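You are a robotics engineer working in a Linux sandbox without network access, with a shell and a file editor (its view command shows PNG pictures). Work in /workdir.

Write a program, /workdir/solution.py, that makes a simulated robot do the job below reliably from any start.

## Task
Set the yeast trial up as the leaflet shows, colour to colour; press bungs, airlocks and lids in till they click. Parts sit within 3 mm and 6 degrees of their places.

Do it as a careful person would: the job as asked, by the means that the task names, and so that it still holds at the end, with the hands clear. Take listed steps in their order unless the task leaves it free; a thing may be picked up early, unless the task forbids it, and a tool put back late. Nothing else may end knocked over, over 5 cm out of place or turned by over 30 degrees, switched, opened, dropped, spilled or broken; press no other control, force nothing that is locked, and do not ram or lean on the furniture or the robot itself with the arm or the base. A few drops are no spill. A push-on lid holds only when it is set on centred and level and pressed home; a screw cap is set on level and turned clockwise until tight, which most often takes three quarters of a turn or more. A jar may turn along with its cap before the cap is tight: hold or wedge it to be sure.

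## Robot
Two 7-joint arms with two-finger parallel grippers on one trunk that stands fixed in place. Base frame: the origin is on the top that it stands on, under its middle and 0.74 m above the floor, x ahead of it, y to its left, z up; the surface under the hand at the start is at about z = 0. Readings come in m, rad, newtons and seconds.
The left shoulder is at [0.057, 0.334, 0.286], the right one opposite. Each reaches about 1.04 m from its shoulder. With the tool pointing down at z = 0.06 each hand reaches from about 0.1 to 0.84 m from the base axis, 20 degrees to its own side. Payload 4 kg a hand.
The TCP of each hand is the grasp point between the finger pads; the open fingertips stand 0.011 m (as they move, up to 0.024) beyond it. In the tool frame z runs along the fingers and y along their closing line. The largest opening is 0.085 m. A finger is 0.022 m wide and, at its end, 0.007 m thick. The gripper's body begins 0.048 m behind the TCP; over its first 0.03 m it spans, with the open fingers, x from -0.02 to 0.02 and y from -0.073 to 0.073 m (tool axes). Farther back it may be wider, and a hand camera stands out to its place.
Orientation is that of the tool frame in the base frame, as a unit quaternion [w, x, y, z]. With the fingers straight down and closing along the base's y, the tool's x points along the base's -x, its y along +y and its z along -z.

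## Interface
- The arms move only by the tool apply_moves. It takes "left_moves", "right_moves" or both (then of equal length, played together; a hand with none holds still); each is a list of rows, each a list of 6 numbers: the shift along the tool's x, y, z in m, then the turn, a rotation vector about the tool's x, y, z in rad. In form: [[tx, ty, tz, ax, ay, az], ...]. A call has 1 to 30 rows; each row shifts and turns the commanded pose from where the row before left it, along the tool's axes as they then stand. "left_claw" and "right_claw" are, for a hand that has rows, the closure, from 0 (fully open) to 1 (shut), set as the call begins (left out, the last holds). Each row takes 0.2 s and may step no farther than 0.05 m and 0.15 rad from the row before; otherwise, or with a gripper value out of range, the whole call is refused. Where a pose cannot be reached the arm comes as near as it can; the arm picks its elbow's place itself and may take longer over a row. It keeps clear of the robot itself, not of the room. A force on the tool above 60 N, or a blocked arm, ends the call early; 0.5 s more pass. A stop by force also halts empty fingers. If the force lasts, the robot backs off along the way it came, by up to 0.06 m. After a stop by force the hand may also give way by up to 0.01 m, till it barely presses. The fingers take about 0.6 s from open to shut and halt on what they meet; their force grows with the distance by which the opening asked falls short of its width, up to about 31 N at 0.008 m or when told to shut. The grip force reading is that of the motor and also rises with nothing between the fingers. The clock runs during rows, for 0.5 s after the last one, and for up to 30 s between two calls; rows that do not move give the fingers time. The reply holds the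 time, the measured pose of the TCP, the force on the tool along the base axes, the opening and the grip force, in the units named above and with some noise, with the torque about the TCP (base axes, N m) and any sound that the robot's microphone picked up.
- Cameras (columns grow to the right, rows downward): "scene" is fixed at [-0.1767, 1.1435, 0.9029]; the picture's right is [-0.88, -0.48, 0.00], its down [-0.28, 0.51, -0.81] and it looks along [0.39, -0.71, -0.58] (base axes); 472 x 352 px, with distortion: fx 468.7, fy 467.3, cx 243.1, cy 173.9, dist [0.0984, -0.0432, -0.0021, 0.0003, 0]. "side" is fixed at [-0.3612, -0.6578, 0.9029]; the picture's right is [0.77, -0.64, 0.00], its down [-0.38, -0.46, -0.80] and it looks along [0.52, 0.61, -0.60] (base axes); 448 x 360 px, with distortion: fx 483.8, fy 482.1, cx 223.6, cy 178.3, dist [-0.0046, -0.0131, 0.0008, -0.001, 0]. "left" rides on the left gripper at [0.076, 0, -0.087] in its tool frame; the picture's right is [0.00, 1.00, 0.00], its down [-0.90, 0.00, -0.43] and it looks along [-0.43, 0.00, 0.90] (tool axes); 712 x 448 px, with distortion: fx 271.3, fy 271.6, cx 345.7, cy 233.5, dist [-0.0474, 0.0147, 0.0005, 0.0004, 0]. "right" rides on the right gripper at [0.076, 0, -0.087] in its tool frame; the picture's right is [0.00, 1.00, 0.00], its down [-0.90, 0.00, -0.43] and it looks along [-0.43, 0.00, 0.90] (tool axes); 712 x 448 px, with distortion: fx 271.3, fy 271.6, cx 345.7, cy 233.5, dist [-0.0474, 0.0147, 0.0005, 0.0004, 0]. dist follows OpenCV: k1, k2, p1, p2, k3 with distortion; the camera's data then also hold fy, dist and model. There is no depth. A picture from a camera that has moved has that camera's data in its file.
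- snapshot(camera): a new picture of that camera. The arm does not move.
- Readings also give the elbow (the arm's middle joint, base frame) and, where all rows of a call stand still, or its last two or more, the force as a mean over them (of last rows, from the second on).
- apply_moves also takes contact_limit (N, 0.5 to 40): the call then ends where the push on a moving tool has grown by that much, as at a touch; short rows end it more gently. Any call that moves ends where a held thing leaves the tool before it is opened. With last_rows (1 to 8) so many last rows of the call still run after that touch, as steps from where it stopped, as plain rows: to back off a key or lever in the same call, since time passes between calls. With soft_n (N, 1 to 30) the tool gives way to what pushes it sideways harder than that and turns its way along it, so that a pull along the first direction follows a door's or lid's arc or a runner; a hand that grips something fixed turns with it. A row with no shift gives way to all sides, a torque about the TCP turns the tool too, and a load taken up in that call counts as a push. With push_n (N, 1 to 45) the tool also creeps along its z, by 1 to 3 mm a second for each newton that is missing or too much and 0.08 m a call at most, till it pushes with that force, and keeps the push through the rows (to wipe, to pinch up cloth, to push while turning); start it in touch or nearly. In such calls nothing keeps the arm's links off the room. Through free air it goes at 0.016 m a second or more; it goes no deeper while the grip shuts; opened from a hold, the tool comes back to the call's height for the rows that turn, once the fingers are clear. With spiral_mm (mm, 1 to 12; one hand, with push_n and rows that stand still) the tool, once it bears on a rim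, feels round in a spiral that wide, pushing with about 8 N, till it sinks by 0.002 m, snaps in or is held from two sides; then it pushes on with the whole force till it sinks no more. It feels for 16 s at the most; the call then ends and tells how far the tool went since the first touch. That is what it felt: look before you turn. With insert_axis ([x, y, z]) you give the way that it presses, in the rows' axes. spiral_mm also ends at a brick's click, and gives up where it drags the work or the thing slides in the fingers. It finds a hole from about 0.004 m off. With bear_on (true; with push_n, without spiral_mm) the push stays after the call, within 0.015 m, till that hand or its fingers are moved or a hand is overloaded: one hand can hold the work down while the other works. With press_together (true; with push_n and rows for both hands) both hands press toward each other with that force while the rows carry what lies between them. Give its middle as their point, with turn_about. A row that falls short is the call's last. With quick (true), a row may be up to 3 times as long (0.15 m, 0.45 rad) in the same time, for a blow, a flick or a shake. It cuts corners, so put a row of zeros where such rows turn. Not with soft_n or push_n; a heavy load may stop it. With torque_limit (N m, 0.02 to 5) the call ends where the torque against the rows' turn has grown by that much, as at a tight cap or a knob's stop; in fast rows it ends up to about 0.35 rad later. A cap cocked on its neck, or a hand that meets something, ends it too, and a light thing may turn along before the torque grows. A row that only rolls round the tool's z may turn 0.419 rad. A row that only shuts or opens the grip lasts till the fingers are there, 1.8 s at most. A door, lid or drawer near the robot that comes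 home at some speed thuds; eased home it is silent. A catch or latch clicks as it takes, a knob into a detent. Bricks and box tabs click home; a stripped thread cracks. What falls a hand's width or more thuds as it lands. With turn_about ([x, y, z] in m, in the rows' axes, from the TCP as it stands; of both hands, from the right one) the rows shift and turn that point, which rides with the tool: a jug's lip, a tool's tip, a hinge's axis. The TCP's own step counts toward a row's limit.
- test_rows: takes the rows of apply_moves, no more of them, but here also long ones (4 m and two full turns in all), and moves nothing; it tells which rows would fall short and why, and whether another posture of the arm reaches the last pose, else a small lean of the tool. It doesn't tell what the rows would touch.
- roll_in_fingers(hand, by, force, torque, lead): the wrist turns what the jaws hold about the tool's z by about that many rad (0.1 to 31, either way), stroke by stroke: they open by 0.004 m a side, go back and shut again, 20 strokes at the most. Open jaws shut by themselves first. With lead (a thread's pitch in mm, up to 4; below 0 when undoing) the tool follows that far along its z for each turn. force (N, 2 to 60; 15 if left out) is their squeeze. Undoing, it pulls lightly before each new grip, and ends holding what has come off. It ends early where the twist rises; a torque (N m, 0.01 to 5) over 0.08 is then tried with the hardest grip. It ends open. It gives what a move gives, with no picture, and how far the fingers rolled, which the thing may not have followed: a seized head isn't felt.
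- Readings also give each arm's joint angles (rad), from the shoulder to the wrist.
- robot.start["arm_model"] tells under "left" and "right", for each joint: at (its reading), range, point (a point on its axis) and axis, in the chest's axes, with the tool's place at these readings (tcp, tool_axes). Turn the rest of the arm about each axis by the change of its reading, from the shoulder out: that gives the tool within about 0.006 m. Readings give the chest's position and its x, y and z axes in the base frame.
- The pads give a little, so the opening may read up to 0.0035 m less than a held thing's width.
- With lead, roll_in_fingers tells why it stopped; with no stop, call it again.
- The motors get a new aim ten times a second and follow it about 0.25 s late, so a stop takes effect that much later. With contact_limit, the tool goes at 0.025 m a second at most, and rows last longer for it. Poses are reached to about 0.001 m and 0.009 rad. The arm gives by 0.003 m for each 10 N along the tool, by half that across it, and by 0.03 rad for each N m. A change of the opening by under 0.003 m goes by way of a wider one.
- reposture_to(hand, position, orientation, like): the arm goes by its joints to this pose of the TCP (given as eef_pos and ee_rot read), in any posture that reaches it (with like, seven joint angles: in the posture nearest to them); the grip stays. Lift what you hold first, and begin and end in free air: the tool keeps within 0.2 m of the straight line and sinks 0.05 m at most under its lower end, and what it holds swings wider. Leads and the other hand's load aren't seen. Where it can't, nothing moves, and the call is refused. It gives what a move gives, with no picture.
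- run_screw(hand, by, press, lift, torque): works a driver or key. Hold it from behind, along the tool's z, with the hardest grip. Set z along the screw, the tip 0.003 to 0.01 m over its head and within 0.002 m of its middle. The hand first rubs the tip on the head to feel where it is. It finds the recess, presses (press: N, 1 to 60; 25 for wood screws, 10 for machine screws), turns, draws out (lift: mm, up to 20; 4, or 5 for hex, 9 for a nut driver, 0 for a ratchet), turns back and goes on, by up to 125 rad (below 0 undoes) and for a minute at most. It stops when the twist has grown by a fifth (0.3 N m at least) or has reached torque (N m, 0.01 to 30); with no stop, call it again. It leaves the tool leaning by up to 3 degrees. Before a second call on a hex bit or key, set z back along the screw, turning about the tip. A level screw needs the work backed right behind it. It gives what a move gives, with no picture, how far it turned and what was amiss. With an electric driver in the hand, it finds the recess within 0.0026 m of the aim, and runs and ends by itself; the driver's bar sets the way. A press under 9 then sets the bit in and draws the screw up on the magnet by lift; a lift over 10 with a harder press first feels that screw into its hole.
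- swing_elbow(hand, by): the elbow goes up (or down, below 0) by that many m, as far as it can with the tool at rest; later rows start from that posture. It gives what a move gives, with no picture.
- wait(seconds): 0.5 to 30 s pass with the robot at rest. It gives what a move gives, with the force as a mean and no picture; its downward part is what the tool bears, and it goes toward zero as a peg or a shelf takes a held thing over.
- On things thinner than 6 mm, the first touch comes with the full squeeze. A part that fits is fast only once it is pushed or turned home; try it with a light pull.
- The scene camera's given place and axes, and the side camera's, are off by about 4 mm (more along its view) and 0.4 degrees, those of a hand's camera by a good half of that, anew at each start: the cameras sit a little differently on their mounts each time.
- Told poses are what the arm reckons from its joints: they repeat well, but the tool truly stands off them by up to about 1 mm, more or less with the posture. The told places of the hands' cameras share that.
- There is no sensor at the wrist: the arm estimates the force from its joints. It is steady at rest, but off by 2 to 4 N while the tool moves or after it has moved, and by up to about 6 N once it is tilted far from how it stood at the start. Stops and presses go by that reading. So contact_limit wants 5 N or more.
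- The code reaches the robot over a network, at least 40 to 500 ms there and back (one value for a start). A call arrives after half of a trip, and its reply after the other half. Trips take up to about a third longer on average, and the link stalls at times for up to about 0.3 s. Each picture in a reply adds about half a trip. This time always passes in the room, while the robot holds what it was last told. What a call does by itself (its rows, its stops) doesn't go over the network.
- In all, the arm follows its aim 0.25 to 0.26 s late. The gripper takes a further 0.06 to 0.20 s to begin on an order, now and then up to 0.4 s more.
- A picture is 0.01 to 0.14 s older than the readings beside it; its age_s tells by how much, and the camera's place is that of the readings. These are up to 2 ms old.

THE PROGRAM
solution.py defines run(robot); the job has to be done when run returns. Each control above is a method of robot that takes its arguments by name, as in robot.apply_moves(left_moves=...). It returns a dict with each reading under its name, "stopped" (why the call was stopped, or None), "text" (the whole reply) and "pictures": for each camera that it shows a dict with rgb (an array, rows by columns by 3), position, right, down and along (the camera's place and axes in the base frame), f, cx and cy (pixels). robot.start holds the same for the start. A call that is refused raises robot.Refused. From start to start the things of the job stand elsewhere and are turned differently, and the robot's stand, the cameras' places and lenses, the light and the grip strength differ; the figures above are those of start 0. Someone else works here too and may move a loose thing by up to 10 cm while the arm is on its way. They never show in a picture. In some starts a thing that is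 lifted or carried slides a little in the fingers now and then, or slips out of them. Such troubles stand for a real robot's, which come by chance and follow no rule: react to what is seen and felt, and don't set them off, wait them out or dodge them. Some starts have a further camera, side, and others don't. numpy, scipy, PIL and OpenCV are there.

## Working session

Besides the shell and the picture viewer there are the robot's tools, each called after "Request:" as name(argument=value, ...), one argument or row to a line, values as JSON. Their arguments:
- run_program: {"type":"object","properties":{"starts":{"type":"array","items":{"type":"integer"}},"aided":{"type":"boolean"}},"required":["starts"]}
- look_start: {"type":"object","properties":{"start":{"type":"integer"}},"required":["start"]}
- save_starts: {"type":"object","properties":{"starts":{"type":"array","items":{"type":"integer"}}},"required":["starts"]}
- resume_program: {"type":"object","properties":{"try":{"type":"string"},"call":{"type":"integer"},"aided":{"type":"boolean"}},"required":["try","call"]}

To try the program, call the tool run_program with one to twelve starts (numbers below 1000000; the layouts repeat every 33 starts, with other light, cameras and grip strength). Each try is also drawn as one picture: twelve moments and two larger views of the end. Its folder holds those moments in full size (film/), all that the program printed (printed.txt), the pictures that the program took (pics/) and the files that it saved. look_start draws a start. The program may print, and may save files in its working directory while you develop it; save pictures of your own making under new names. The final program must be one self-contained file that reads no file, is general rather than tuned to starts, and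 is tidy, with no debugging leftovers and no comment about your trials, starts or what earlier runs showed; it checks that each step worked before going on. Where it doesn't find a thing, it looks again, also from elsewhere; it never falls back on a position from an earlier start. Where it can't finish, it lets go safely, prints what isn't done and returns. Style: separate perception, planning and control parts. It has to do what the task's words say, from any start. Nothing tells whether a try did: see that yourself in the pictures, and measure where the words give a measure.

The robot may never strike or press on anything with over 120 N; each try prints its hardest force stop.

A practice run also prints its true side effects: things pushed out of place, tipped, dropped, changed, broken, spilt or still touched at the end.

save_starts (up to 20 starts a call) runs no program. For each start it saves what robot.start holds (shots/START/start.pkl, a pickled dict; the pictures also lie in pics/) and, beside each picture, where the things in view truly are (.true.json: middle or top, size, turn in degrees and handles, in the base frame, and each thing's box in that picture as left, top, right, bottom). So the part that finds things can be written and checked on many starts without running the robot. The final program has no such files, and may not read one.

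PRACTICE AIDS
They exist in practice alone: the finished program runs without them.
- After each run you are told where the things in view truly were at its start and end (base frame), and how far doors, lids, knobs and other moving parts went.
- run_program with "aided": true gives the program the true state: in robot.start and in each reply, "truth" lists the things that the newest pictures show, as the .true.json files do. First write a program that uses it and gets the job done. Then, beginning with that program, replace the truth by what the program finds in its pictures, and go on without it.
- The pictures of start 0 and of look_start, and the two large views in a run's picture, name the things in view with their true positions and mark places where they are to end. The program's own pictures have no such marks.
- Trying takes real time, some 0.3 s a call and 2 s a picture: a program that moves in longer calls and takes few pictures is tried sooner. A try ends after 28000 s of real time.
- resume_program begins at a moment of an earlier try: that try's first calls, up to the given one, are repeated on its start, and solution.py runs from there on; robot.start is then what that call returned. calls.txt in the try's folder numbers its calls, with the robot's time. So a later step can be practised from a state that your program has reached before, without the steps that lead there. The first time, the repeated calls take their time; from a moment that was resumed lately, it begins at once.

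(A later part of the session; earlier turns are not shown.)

View /workdir/runs/033_start219/film.png

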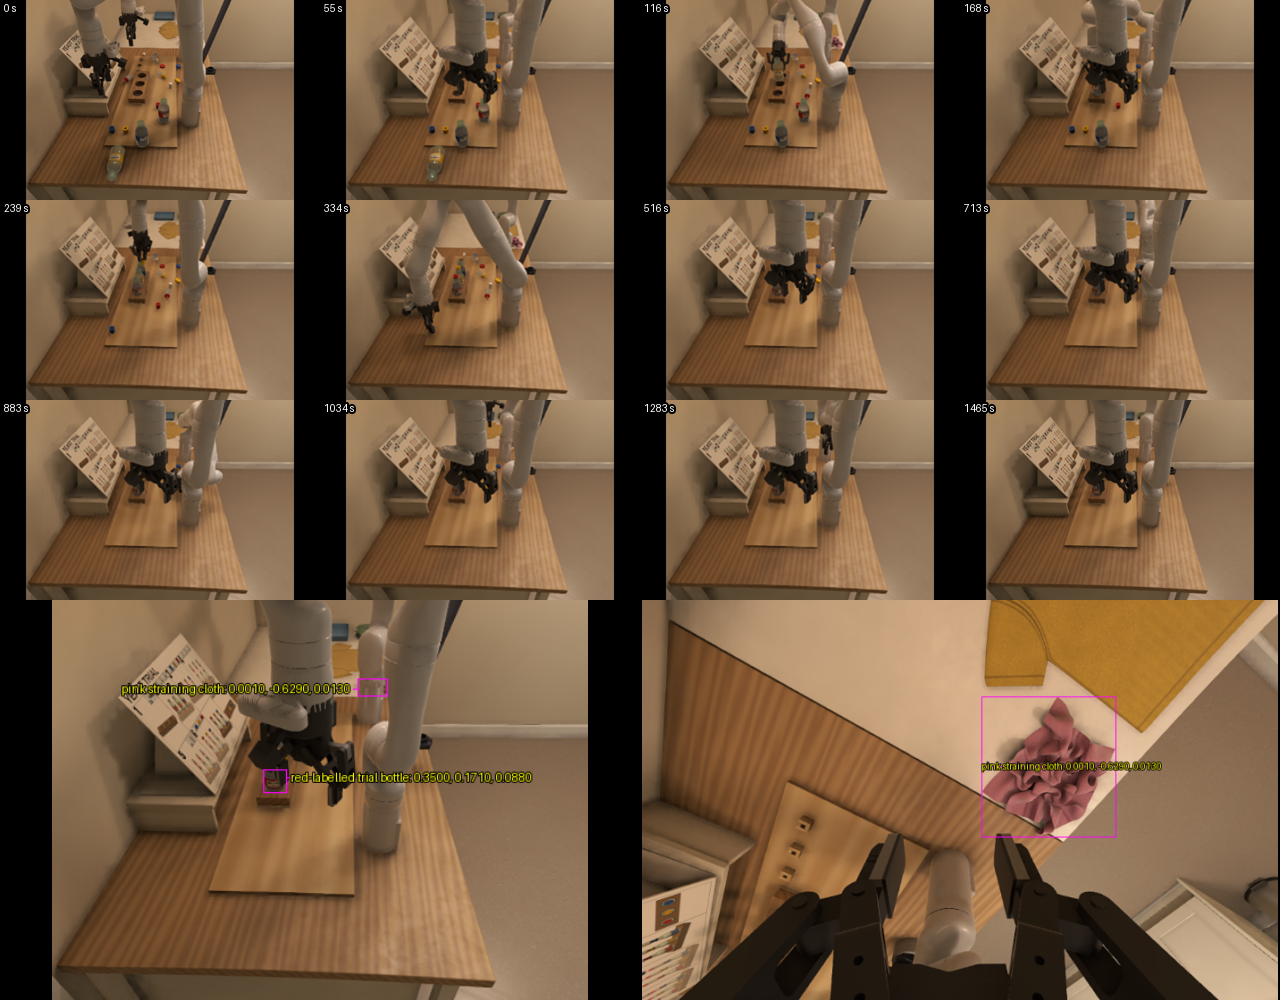

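```bash
cd /workdir; python - <<'E'
import cv2,numpy as np
d='runs/033_start219/pics/'
ims=[cv2.imread(d+n+'_right.png')[60:448,156:556] for n in ['846','848','850','852','868','870']]
cv2.imwrite('dev/a.png',np.vstack([np.hstack(ims[k:k+3]) for k in (0,3)]))
d='runs/033_start213/pics/'
ims=[cv2.imread(d+n+'.png') for n in ['015_right','039_right','041_right','047_right','050_right','056_right']]
cv2.imwrite('dev/b.png',np.vstack([np.hstack(ims[k:k+2]) for k in (0,2,4)]))
E
awk '$1>26 && $1<62' runs/033_start213/calls.txt | tr '\n' ';'
```

```text
27 45.9 s snapshot;28 59.4 s apply_moves;29 66.8 s apply_moves;30 69.3 s apply_moves;31 69.4 s snapshot;32 71.0 s apply_moves;33 71.1 s snapshot;34 72.9 s apply_moves;35 74.1 s apply_moves;36 75.8 s apply_moves;37 77.4 s apply_moves;38 77.5 s snapshot;39 81.6 s apply_moves;40 81.7 s snapshot;41 83.7 s apply_moves;42 85.5 s apply_moves;43 86.7 s apply_moves;44 88.2 s apply_moves;45 88.3 s snapshot;46 97.1 s apply_moves;47 99.8 s apply_moves;48 99.9 s snapshot;49 101.6 s apply_moves;50 101.7 s snapshot;51 103.6 s apply_moves;52 105.0 s apply_moves;53 106.2 s apply_moves;54 107.8 s apply_moves;55 107.8 s snapshot;56 111.8 s apply_moves;57 111.9 s snapshot;58 113.1 s apply_moves;59 113.2 s snapshot;60 115.0 s apply_moves;61 115.1 s snapshot;
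```

View /workdir/dev/a.png

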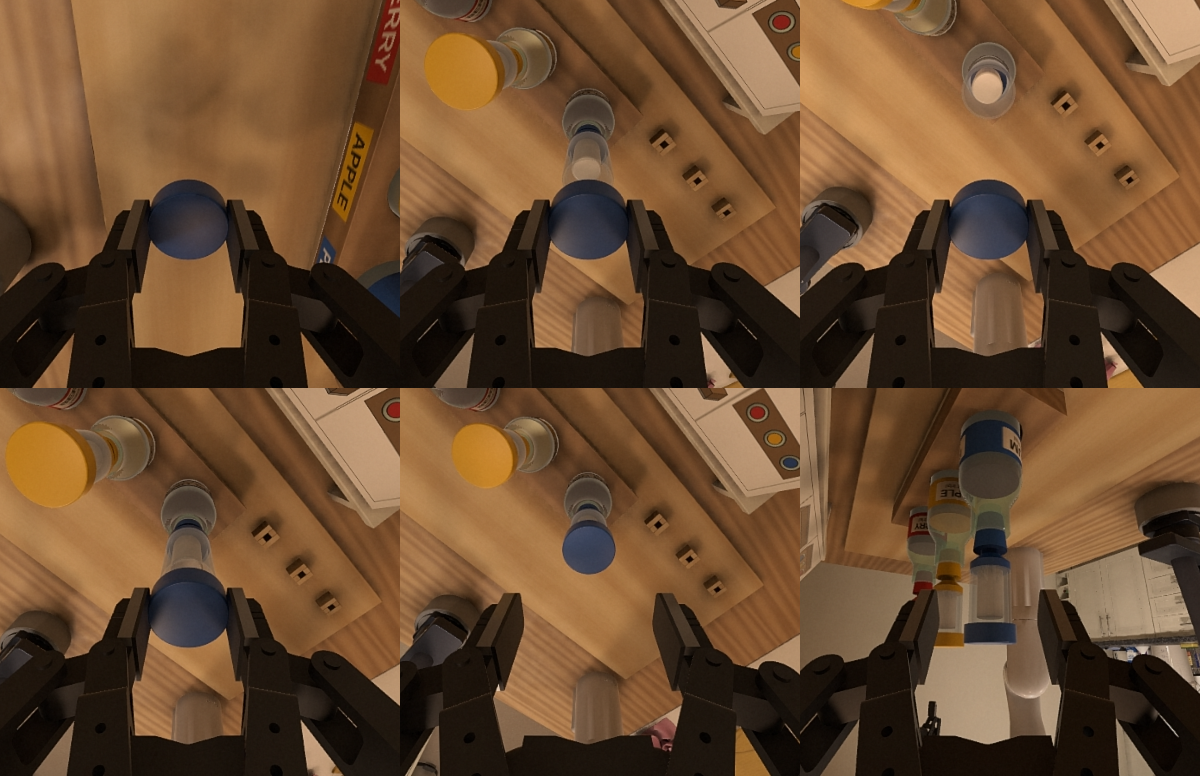

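View /workdir/dev/b.png

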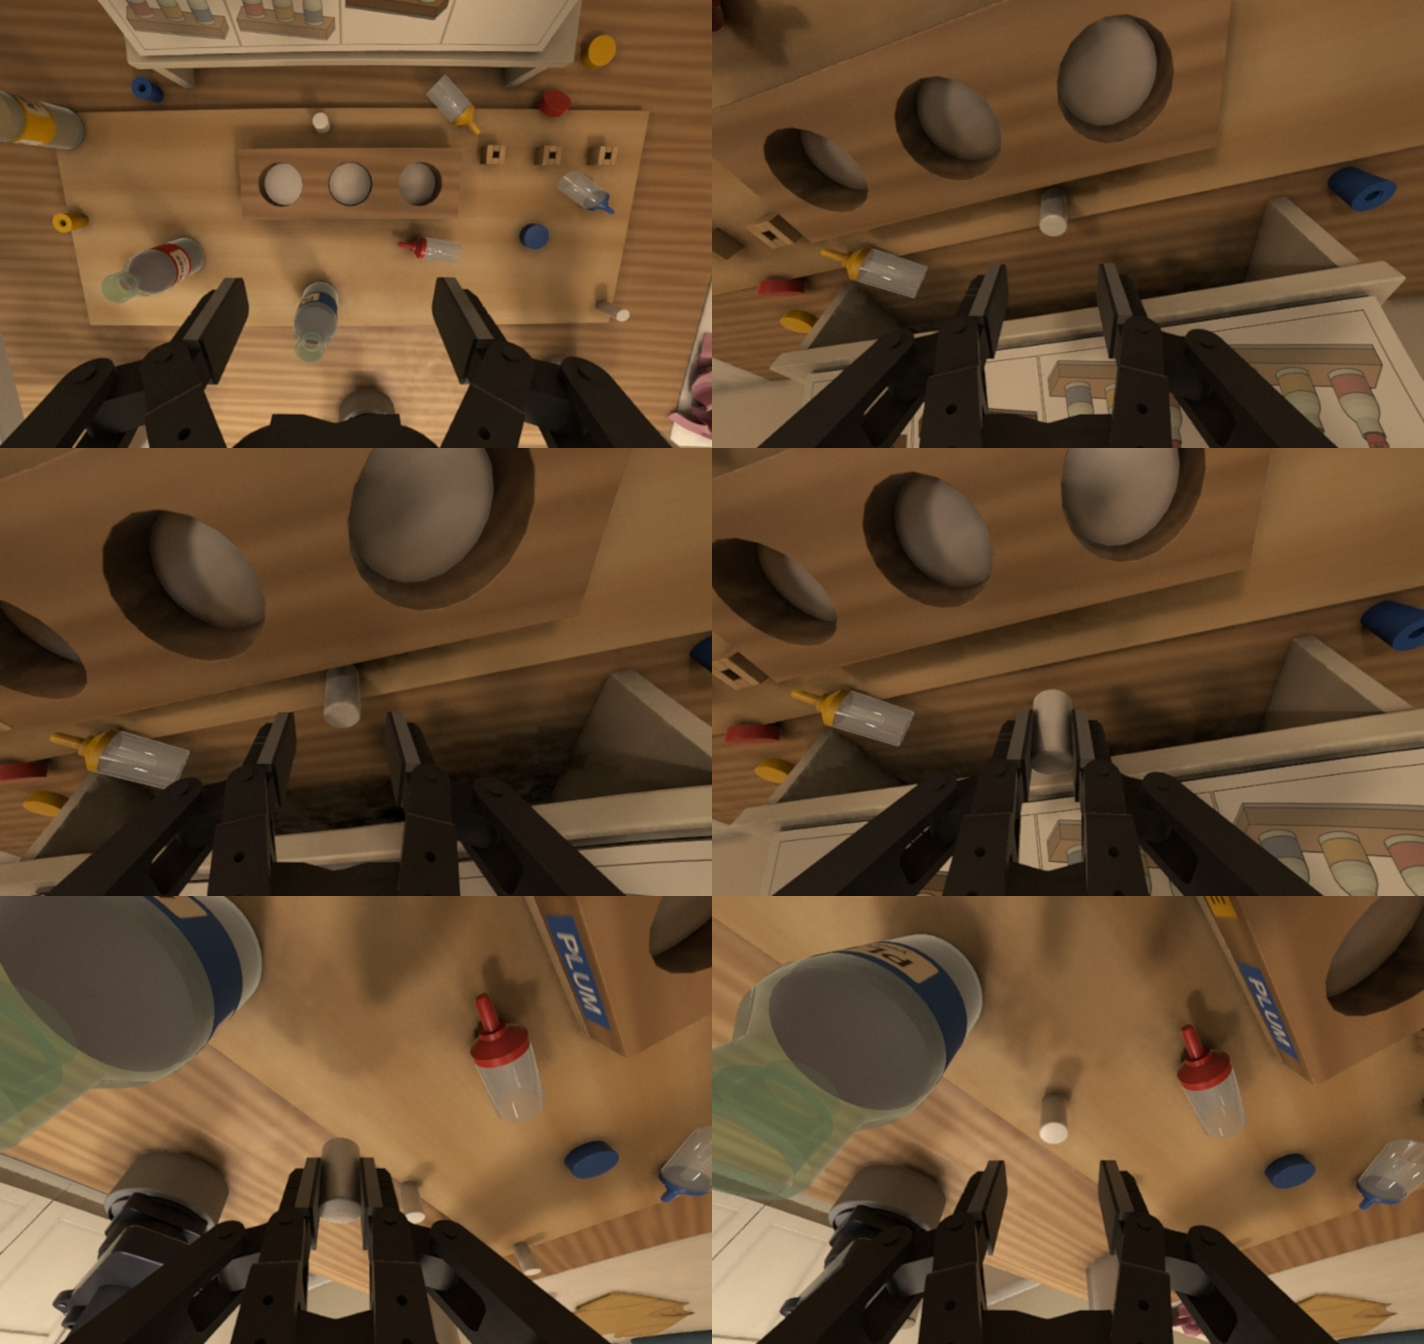

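```bash
cd /workdir; ls runs | tail -20; cat runs/033_start213/printed.txt; wc -l runs/033_start213/calls.txt; ls runs/033_start213/pics | grep -v json | tr '\n' ' '
```

```text
032_start159
032_start162
032_start174
032_start179
032_start185
032_start186
032_start189
032_start196
033_start210
033_start211
033_start212
033_start213
033_start214
033_start215
033_start216
033_start217
033_start218
033_start219
033_start220
033_start221
Trying again: a part has been moved.
Giving up: the airlock for the yellow bottle won't go in.
Not done: red airlock, yellow airlock, blue airlock, red bell, yellow bell, blue bell, red lid, yellow lid, blue lid
859 runs/033_start213/calls.txt
000_left.png 000_right.png 000_scene.png 000_side.png 004_right.png 006_right.png 008_right.png 011_right.png 013_right.png 015_right.png 019_left.png 022_left.png 024_left.png 027_left.png 029_left.png 033_left.png 039_right.png 041_right.png 047_right.png 050_right.png 056_right.png 060_left.png 062_left.png 068_left.png 071_left.png 073_left.png 075_left.png 088_left.png 092_right.png 095_right.png 100_right.png 103_right.png 105_right.png 117_right.png 120_right.png 122_right.png 127_right.png 130_right.png 132_right.png 134_right.png 146_right.png 150_left.png 152_left.png 157_left.png 160_left.png 162_left.png 164_left.png 177_left.png 182_right.png 184_right.png 189_right.png 195_right.png 197_right.png 199_right.png 209_right.png 214_left.png 216_left.png 221_left.png 223_left.png 226_left.png 228_left.png 241_left.png 245_right.png 247_right.png 249_right.png 251_right.png 255_left.png 257_left.png 259_left.png 261_left.png 264_left.png 266_left.png 268_left.png 271_left.png 274_left.png 276_left.png 278_left.png 280_left.png 285_right.png 287_right.png 289_right.png 291_right.png 293_right.png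 295_right.png 298_right.png 300_right.png 302_right.png 304_right.png 306_right.png 308_right.png 311_right.png 313_right.png 315_right.png 318_left.png 320_left.png 322_left.png 324_left.png 327_left.png 330_left.png 332_left.png 334_left.png 337_left.png 339_left.png 341_left.png 343_left.png 348_right.png 350_right.png 352_right.png 355_right.png 357_right.png 359_right.png 362_right.png 364_right.png 366_right.png 368_right.png 370_right.png 372_right.png 374_right.png 377_right.png 379_right.png 382_left.png 384_left.png 386_left.png 388_left.png 391_left.png 393_left.png 395_left.png 398_left.png 401_left.png 403_left.png 405_left.png 407_left.png 411_right.png 413_right.png 416_right.png 418_right.png 420_right.png 422_right.png 424_right.png 426_right.png 428_right.png 430_right.png 432_right.png 435_right.png 437_right.png 439_right.png 441_right.png 444_left.png 446_left.png 448_left.png 450_left.png 453_left.png 455_left.png 458_left.png 460_left.png 463_left.png 465_left.png 467_left.png 469_left.png 473_right.png 475_right.png 477_right.png 481_right.png 483_right.png 485_right.png 487_right.png 489_right.png 491_right.png 493_right.png 495_right.png 497_right.png 499_right.png 501_right.png 504_right.png 507_left.png 509_left.png 511_left.png 513_left.png 516_left.png 518_left.png 520_left.png 522_left.png 525_left.png 527_left.png 529_left.png 531_left.png 536_right.png 538_right.png 540_right.png 542_right.png 544_right.png 546_right.png 548_right.png 550_right.png 552_right.png 554_right.png 556_right.png 559_right.png 561_right.png 563_right.png 565_right.png 568_left.png 570_left.png 572_left.png 574_left.png 577_left.png 579_left.png 581_left.png 583_left.png 586_left.png 589_left.png 591_left.png 593_left.png 597_right.png 599_right.png 601_right.png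 603_right.png 605_right.png 607_right.png 609_right.png 611_right.png 613_right.png 616_right.png 618_right.png 620_right.png 622_right.png 624_right.png 626_right.png 629_left.png 631_left.png 633_left.png 635_left.png 638_left.png 640_left.png 642_left.png 644_left.png 646_left.png 649_left.png 652_left.png 654_left.png 657_right.png 659_right.png 661_right.png 663_right.png 665_right.png 667_right.png 669_right.png 671_right.png 673_right.png 675_right.png 677_right.png 679_right.png 682_right.png 684_right.png 686_right.png 689_left.png 691_left.png 693_left.png 695_left.png 698_left.png 700_left.png 702_left.png 704_left.png 707_left.png 709_left.png 711_left.png 713_left.png 718_right.png 720_right.png 722_right.png 724_right.png 726_right.png 728_right.png 730_right.png 732_right.png 734_right.png 736_right.png 738_right.png 740_right.png 743_left.png 745_left.png 747_left.png 750_left.png 753_left.png 755_left.png 757_left.png 759_left.png 762_left.png 764_left.png 766_left.png 768_left.png 772_right.png 774_right.png 776_right.png 779_right.png 781_right.png 783_right.png 785_right.png 788_right.png 790_right.png 792_right.png 794_right.png 796_right.png 798_right.png 800_right.png 802_right.png 805_left.png 807_left.png 809_left.png 811_left.png 814_left.png 816_left.png 818_left.png 820_left.png 823_left.png 825_left.png 827_left.png 830_left.png 834_right.png 836_right.png 838_right.png 841_right.png 843_right.png 845_right.png 847_right.png 849_right.png 851_right.png 853_right.png 855_right.png 857_right.png 859_right.png 861_right.png 863_right.png 867_left.png 869_left.png 871_left.png 873_left.png 876_left.png 878_left.png 880_left.png 882_left.png 885_left.png 887_left.png 889_left.png 891_left.png 895_right.png 897_right.png 899_right.png 901_right.png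 903_right.png 905_right.png 907_right.png 910_right.png 912_right.png 914_right.png 916_right.png 918_right.png 
```

```bash
cd /workdir; wc -l src/*; cat src/e_job.py
```

```text
   152 src/a2_model.py
    61 src/a3_scene.py
   198 src/a_geometry.py
   206 src/b1_pictures.py
   403 src/b2_finding.py
   141 src/b3_eyes.py
   128 src/c1_kinematics.py
   477 src/c2_planner.py
   224 src/d2_hands.py
   201 src/d_control.py
   259 src/e_job.py
  2450 total
# =============================================================================
# The job
# =============================================================================


class Stuck(Exception):
    """A step can't be done."""


class Lookout:
    """Takes the hand cameras around to find things and to check on them."""

    # For the first look over the table: x and y of each eye, and the x that it looks at.
    SURVEY = {"right": [(0.28, -0.55, 0.24), (0.44, -0.46, 0.50), (0.26, -0.28, 0.2), (0.42, -0.2, 0.44),
                        (0.24, -0.05, 0.2), (0.40, 0.04, 0.40)],
              "left": [(0.28, 0.62, 0.26), (0.46, 0.56, 0.53), (0.28, 0.38, 0.22), (0.44, 0.30, 0.48),
                       (0.24, 0.15, 0.2)]}
    SURVEY_HEIGHT = 0.41
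    # Where an eye may be instead, if the hand can't get there.
    DETOURS = np.array([(0, 0, 0), (0, 0, 0.05), (0.05, 0, 0.03), (-0.05, 0, 0.03), (-0.1, 0, 0.08)])

    def __init__(self, mover, eyes):
        self.mover, self.eyes, self.scene = mover, eyes, eyes.scene

    def shots_from(self, hand, sights, detours=DETOURS):
        """Take a picture for each (eye, target) that the hand can get to."""
        shots = []
        for eye, target in sights:
            try:
                if self.mover.aim_camera(hand, eye + detours, np.array(target)):
                    shots.append(self.eyes.shot(hand))
            except Setback:
                continue
        return shots

    def views_of(self, target, offsets, hand=None, detours=DETOURS):
        """Views of a point from the eyes that are this far off it."""
        hand = hand or ("left" if target[1] > 0 else "right")
        shots = self.shots_from(hand, [(target + offset, target) for offset in offsets], detours)
        return [self.eyes.view(hand, shot) for shot in shots]

    def views_around(self, point, height=0.36, turn=0.0):
        """Views of the table around a point, from three sides."""
        return self.views_of(point * [1, 1, 0], 0.11 * heading(np.array([1.2, np.pi, -1.2]) + turn) + height * Z)

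    def survey(self):
        """Find the holder, the order of its labels, and all the parts."""
        scene, views = self.scene, []
        for hand, stations in self.SURVEY.items():
            shots = self.shots_from(hand, [((x, y, self.SURVEY_HEIGHT), (aim, y, 0)) for x, y, aim in stations])
            if not shots:
                raise Stuck(f"the {hand} hand can't get a view of the table")
            self.eyes.calibrate(hand, shots)
            views += [self.eyes.view(hand, shot) for shot in shots]
        scene.bench = find_bench(views)
        for y in (0.0, 0.25, -0.25):
            if scene.bench is None:
                views += self.views_around(np.array([0.38, y, 0]), 0.4)
                scene.bench = find_bench(views)
        if scene.bench is None:
            raise Stuck("the bottle holder isn't to be seen")
        eye, front = transform(scene.bench.pose, np.array([[-0.2, 0.06, 0.33], [-0.07, 0, 0]]))
        scene.ghosts = [Solid.box(scene.bench.pose, (-0.3, -0.6, 0), (0.3, 0.6, 0.16))]
        views += self.views_of(front, [eye - front], "left")
        scene.ghosts = []
        self.eyes.discover(views)
        scene.order = read_holder(views, scene.bench, [solid for part in scene.parts for solid in part.solids()])
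        if self.lacking():
            self.search_table(views)

    def lacking(self):
        return any(self.scene.missing(kind) for kind in STEPS)

    def search_near(self, point):
        """Look for the missing parts around a point, and then all over the table."""
        views = self.views_around(point)
        self.eyes.discover(views, point, 0.25)
        if self.lacking():
            self.search_table(views)

    def find_lost(self):
        """Look anew for the parts whose place is in doubt."""
        lost, self.scene.doubted = self.scene.doubted, []
        if lost:
            self.search_near(lost[0].middle)

    def finds_elsewhere(self, part):
        """Whether a part is to be found away from its known place.  If not, that place stands."""
        scene = self.scene
        scene.doubt([part])
        self.search_near(part.middle)
        scene.doubted.remove(part)
        found = part.colour not in scene.missing(part.kind)
        if not found:
            scene.parts.append(part)
        return found

    def search_table(self, views):
        spots = np.array([(x, y, 0) for y in (0.45, 0.15, -0.15, -0.45) for x in (0.07, -0.17)])
        for k, spot in enumerate(transform(self.scene.bench.pose, spots)):
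            nearest = sorted(views, key=lambda view: norm(view.eye - spot))[:3]
            self.eyes.discover(self.views_around(spot, 0.38, 0.5 * k) + nearest, spot, 0.45)
            if not self.lacking():
                break

    def look_at_ends(self, part):
        """See which way round a lying part is."""
        self.eyes.orient(part, self.views_of(part.middle, [sign * 0.15 * part.axis + 0.17 * Z for sign in (1, -1)]))

    def sees_fitted(self, hand, part):
        """Whether a part shows at its seat, from where the hand is or else from elsewhere."""
        if part.kind != "bell" and self.eyes.refit_stack(part, [self.eyes.view(hand)]) > 0.3:
            return True
        offsets = np.array([(-0.02, 0, 0.17), (-0.04, 0, 0.14), (-0.1, 0.06, 0.15), (-0.1, -0.06, 0.15)])
        return any(self.eyes.refit_stack(part, self.views_of(part.top, [offset], side, self.DETOURS[:1])) > 0.27
                   for side in (hand, other_hand(hand)) for offset in offsets)


class Job:
    """The leaflet's steps in their order, each tried anew after a setback."""

    TRIES = 9

    def __init__(self, robot):
        self.body, self.scene = Body(robot), Scene()
        arms = {hand: Arm(robot.start, hand) for hand in HANDS}
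        self.eyes = Eyes(self.body, arms, self.scene)
        self.planner = Planner(arms, self.scene)
        self.mover = Mover(self.body, self.planner)
        self.hands = Hands(self.mover, self.eyes)
        self.lookout = Lookout(self.mover, self.eyes)

    def work(self):
        self.lookout.survey()
        self.clear_the_way()
        for kind in STEPS:
            for colour in self.order_for(kind):
                self.fit(kind, colour)

    def order_for(self, kind):
        """The middle stack first, while there is most room; so, too, a bottle that lies."""
        lying = [part.colour for part in self.scene.loose(kind) if kind == "bottle" and part.lies]
        return sorted((self.scene.order[index] for index in (1, 0, 2)), key=lambda colour: colour not in lying)

    def clear_the_way(self):
        """Move into the open those parts that would be hard to get at once the bottles stand."""
        tried = []
        for _ in range(self.TRIES):
            parts = [part for part in self.scene.loose() if tried.count((part.kind, part.colour)) < 3]
            part = next(filter(self.planner.gets_shut_in, sorted(parts, key=lambda part: part.shape.long)), None)
            if part is None:
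                break
            tried.append((part.kind, part.colour))
            self.make_way(part)

    def make_way(self, part):
        """Move things so that the part can be got at.  If there is no way, it may have been seen wrong."""
        if not self.move_aside(part):
            self.scene.doubt([part])
            self.lookout.find_lost()

    def move_aside(self, part, depth=2):
        """Bring a part into the open, or else what blocks it.  Tells whether a way was found."""
        transfer = self.planner.into_the_open(part)
        if transfer:
            self.attempt(part, transfer)
            return True
        blocker = self.planner.blocker(part)
        return bool(depth and blocker) and self.move_aside(blocker, depth - 1)

    def loose_part(self, kind, colour):
        """The part for this stack; of the bells, the nearest."""
        for searched in (False, True):
            parts = [part for part in self.scene.loose(kind) if part.colour in (colour, None)]
            if parts:
                return min(parts, key=lambda part: norm(part.middle - self.scene.mouth(kind, colour)))
            if not searched:
                self.lookout.search_table([])
        raise Stuck(f"the {kind} for the {colour} bottle isn't to be found")

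    def fit(self, kind, colour):
        self.planner.failures = []
        for tried in range(self.TRIES):
            if self.scene.fitted(kind, colour):
                break
            if tried == self.TRIES // 2:    # what was taken for the part may be something else
                self.lookout.finds_elsewhere(self.loose_part(kind, colour))
            part = self.loose_part(kind, colour)
            if kind in ("bell", "lid") and part.lies:
                self.lookout.look_at_ends(part)
            transfer = self.planner.next_transfer(part, self.scene.seat(kind, colour))
            if transfer:
                self.attempt(part, transfer, colour)
                self.mend(colour)
            else:
                self.make_way(part)
        if not self.scene.fitted(kind, colour):
            raise Stuck(f"the {kind} for the {colour} bottle won't go in")

    def attempt(self, part, transfer, colour=None):
        """Carry out a transfer.  After a setback, free the hand and look again."""
        try:
            self.hands.take(part, transfer)
            if not transfer.final:
                return self.hands.set_down(part, transfer)
            self.hands.fit(part, transfer, colour)
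            if not self.lookout.sees_fitted(transfer.hand, part) and self.lookout.finds_elsewhere(part):
                raise Setback(f"the {part.kind} hasn't stayed at its seat")
        except Setback as setback:
            self.note(setback)
            self.planner.failures.append(transfer)
            self.scene.doubt(setback.lost)
            self.hands.recover(transfer.hand)
            self.lookout.find_lost()

    def open_joints(self):
        """How many of the fitted parts have popped loose and not clicked in again."""
        clicked = sum(bool(part.placed) and part.kind in Hands.PRESSES for part in self.scene.parts)
        return clicked + self.body.heard("pop") - self.body.heard("snap")

    def mend(self, colour):
        """Press home what has popped loose, from the bottom up; first in the stack last worked on."""
        for stack, kind in itertools.product((colour, colour, *COLOURS), Hands.PRESSES):
            part = self.scene.fitted(kind, stack)
            if part and self.open_joints() > 0:
                try:
                    self.hands.press_again(part)
                except Setback as setback:
                    self.note(setback)
                    for hand in set(HANDS) - self.mover.parked:
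                        self.hands.recover(hand)
        if self.open_joints() > 0:
            raise Stuck("a joint has come loose and won't click in again")

    def note(self, setback):
        print(f"Trying again: {setback}.")

    def finish(self):
        """Let go of what is held, get the hands clear, and tell what is left undone."""
        for hand in sorted(HANDS, key=lambda hand: hand in self.mover.parked):
            try:
                self.hands.recover(hand)
                if hand not in self.mover.parked:
                    self.mover.park(hand)
            except (Setback, self.body.robot.Refused) as reason:
                print(f"The {hand} hand stays where it is: {reason}.")
        undone = [f"{colour} {kind}" for kind in STEPS for colour in COLOURS if not self.scene.fitted(kind, colour)]
        if self.open_joints() > 0:
            undone.append("pressing home a joint that has popped loose")
        print("Not done: " + ", ".join(undone) if undone else "The trial is set up.")


def run(robot):
    job = Job(robot)
    try:
        job.work()
    except (Stuck, Setback, robot.Refused, ArithmeticError, LookupError, ValueError, cv2.error) as reason:
        print(f"Giving up: {reason}.")
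    job.finish()
```

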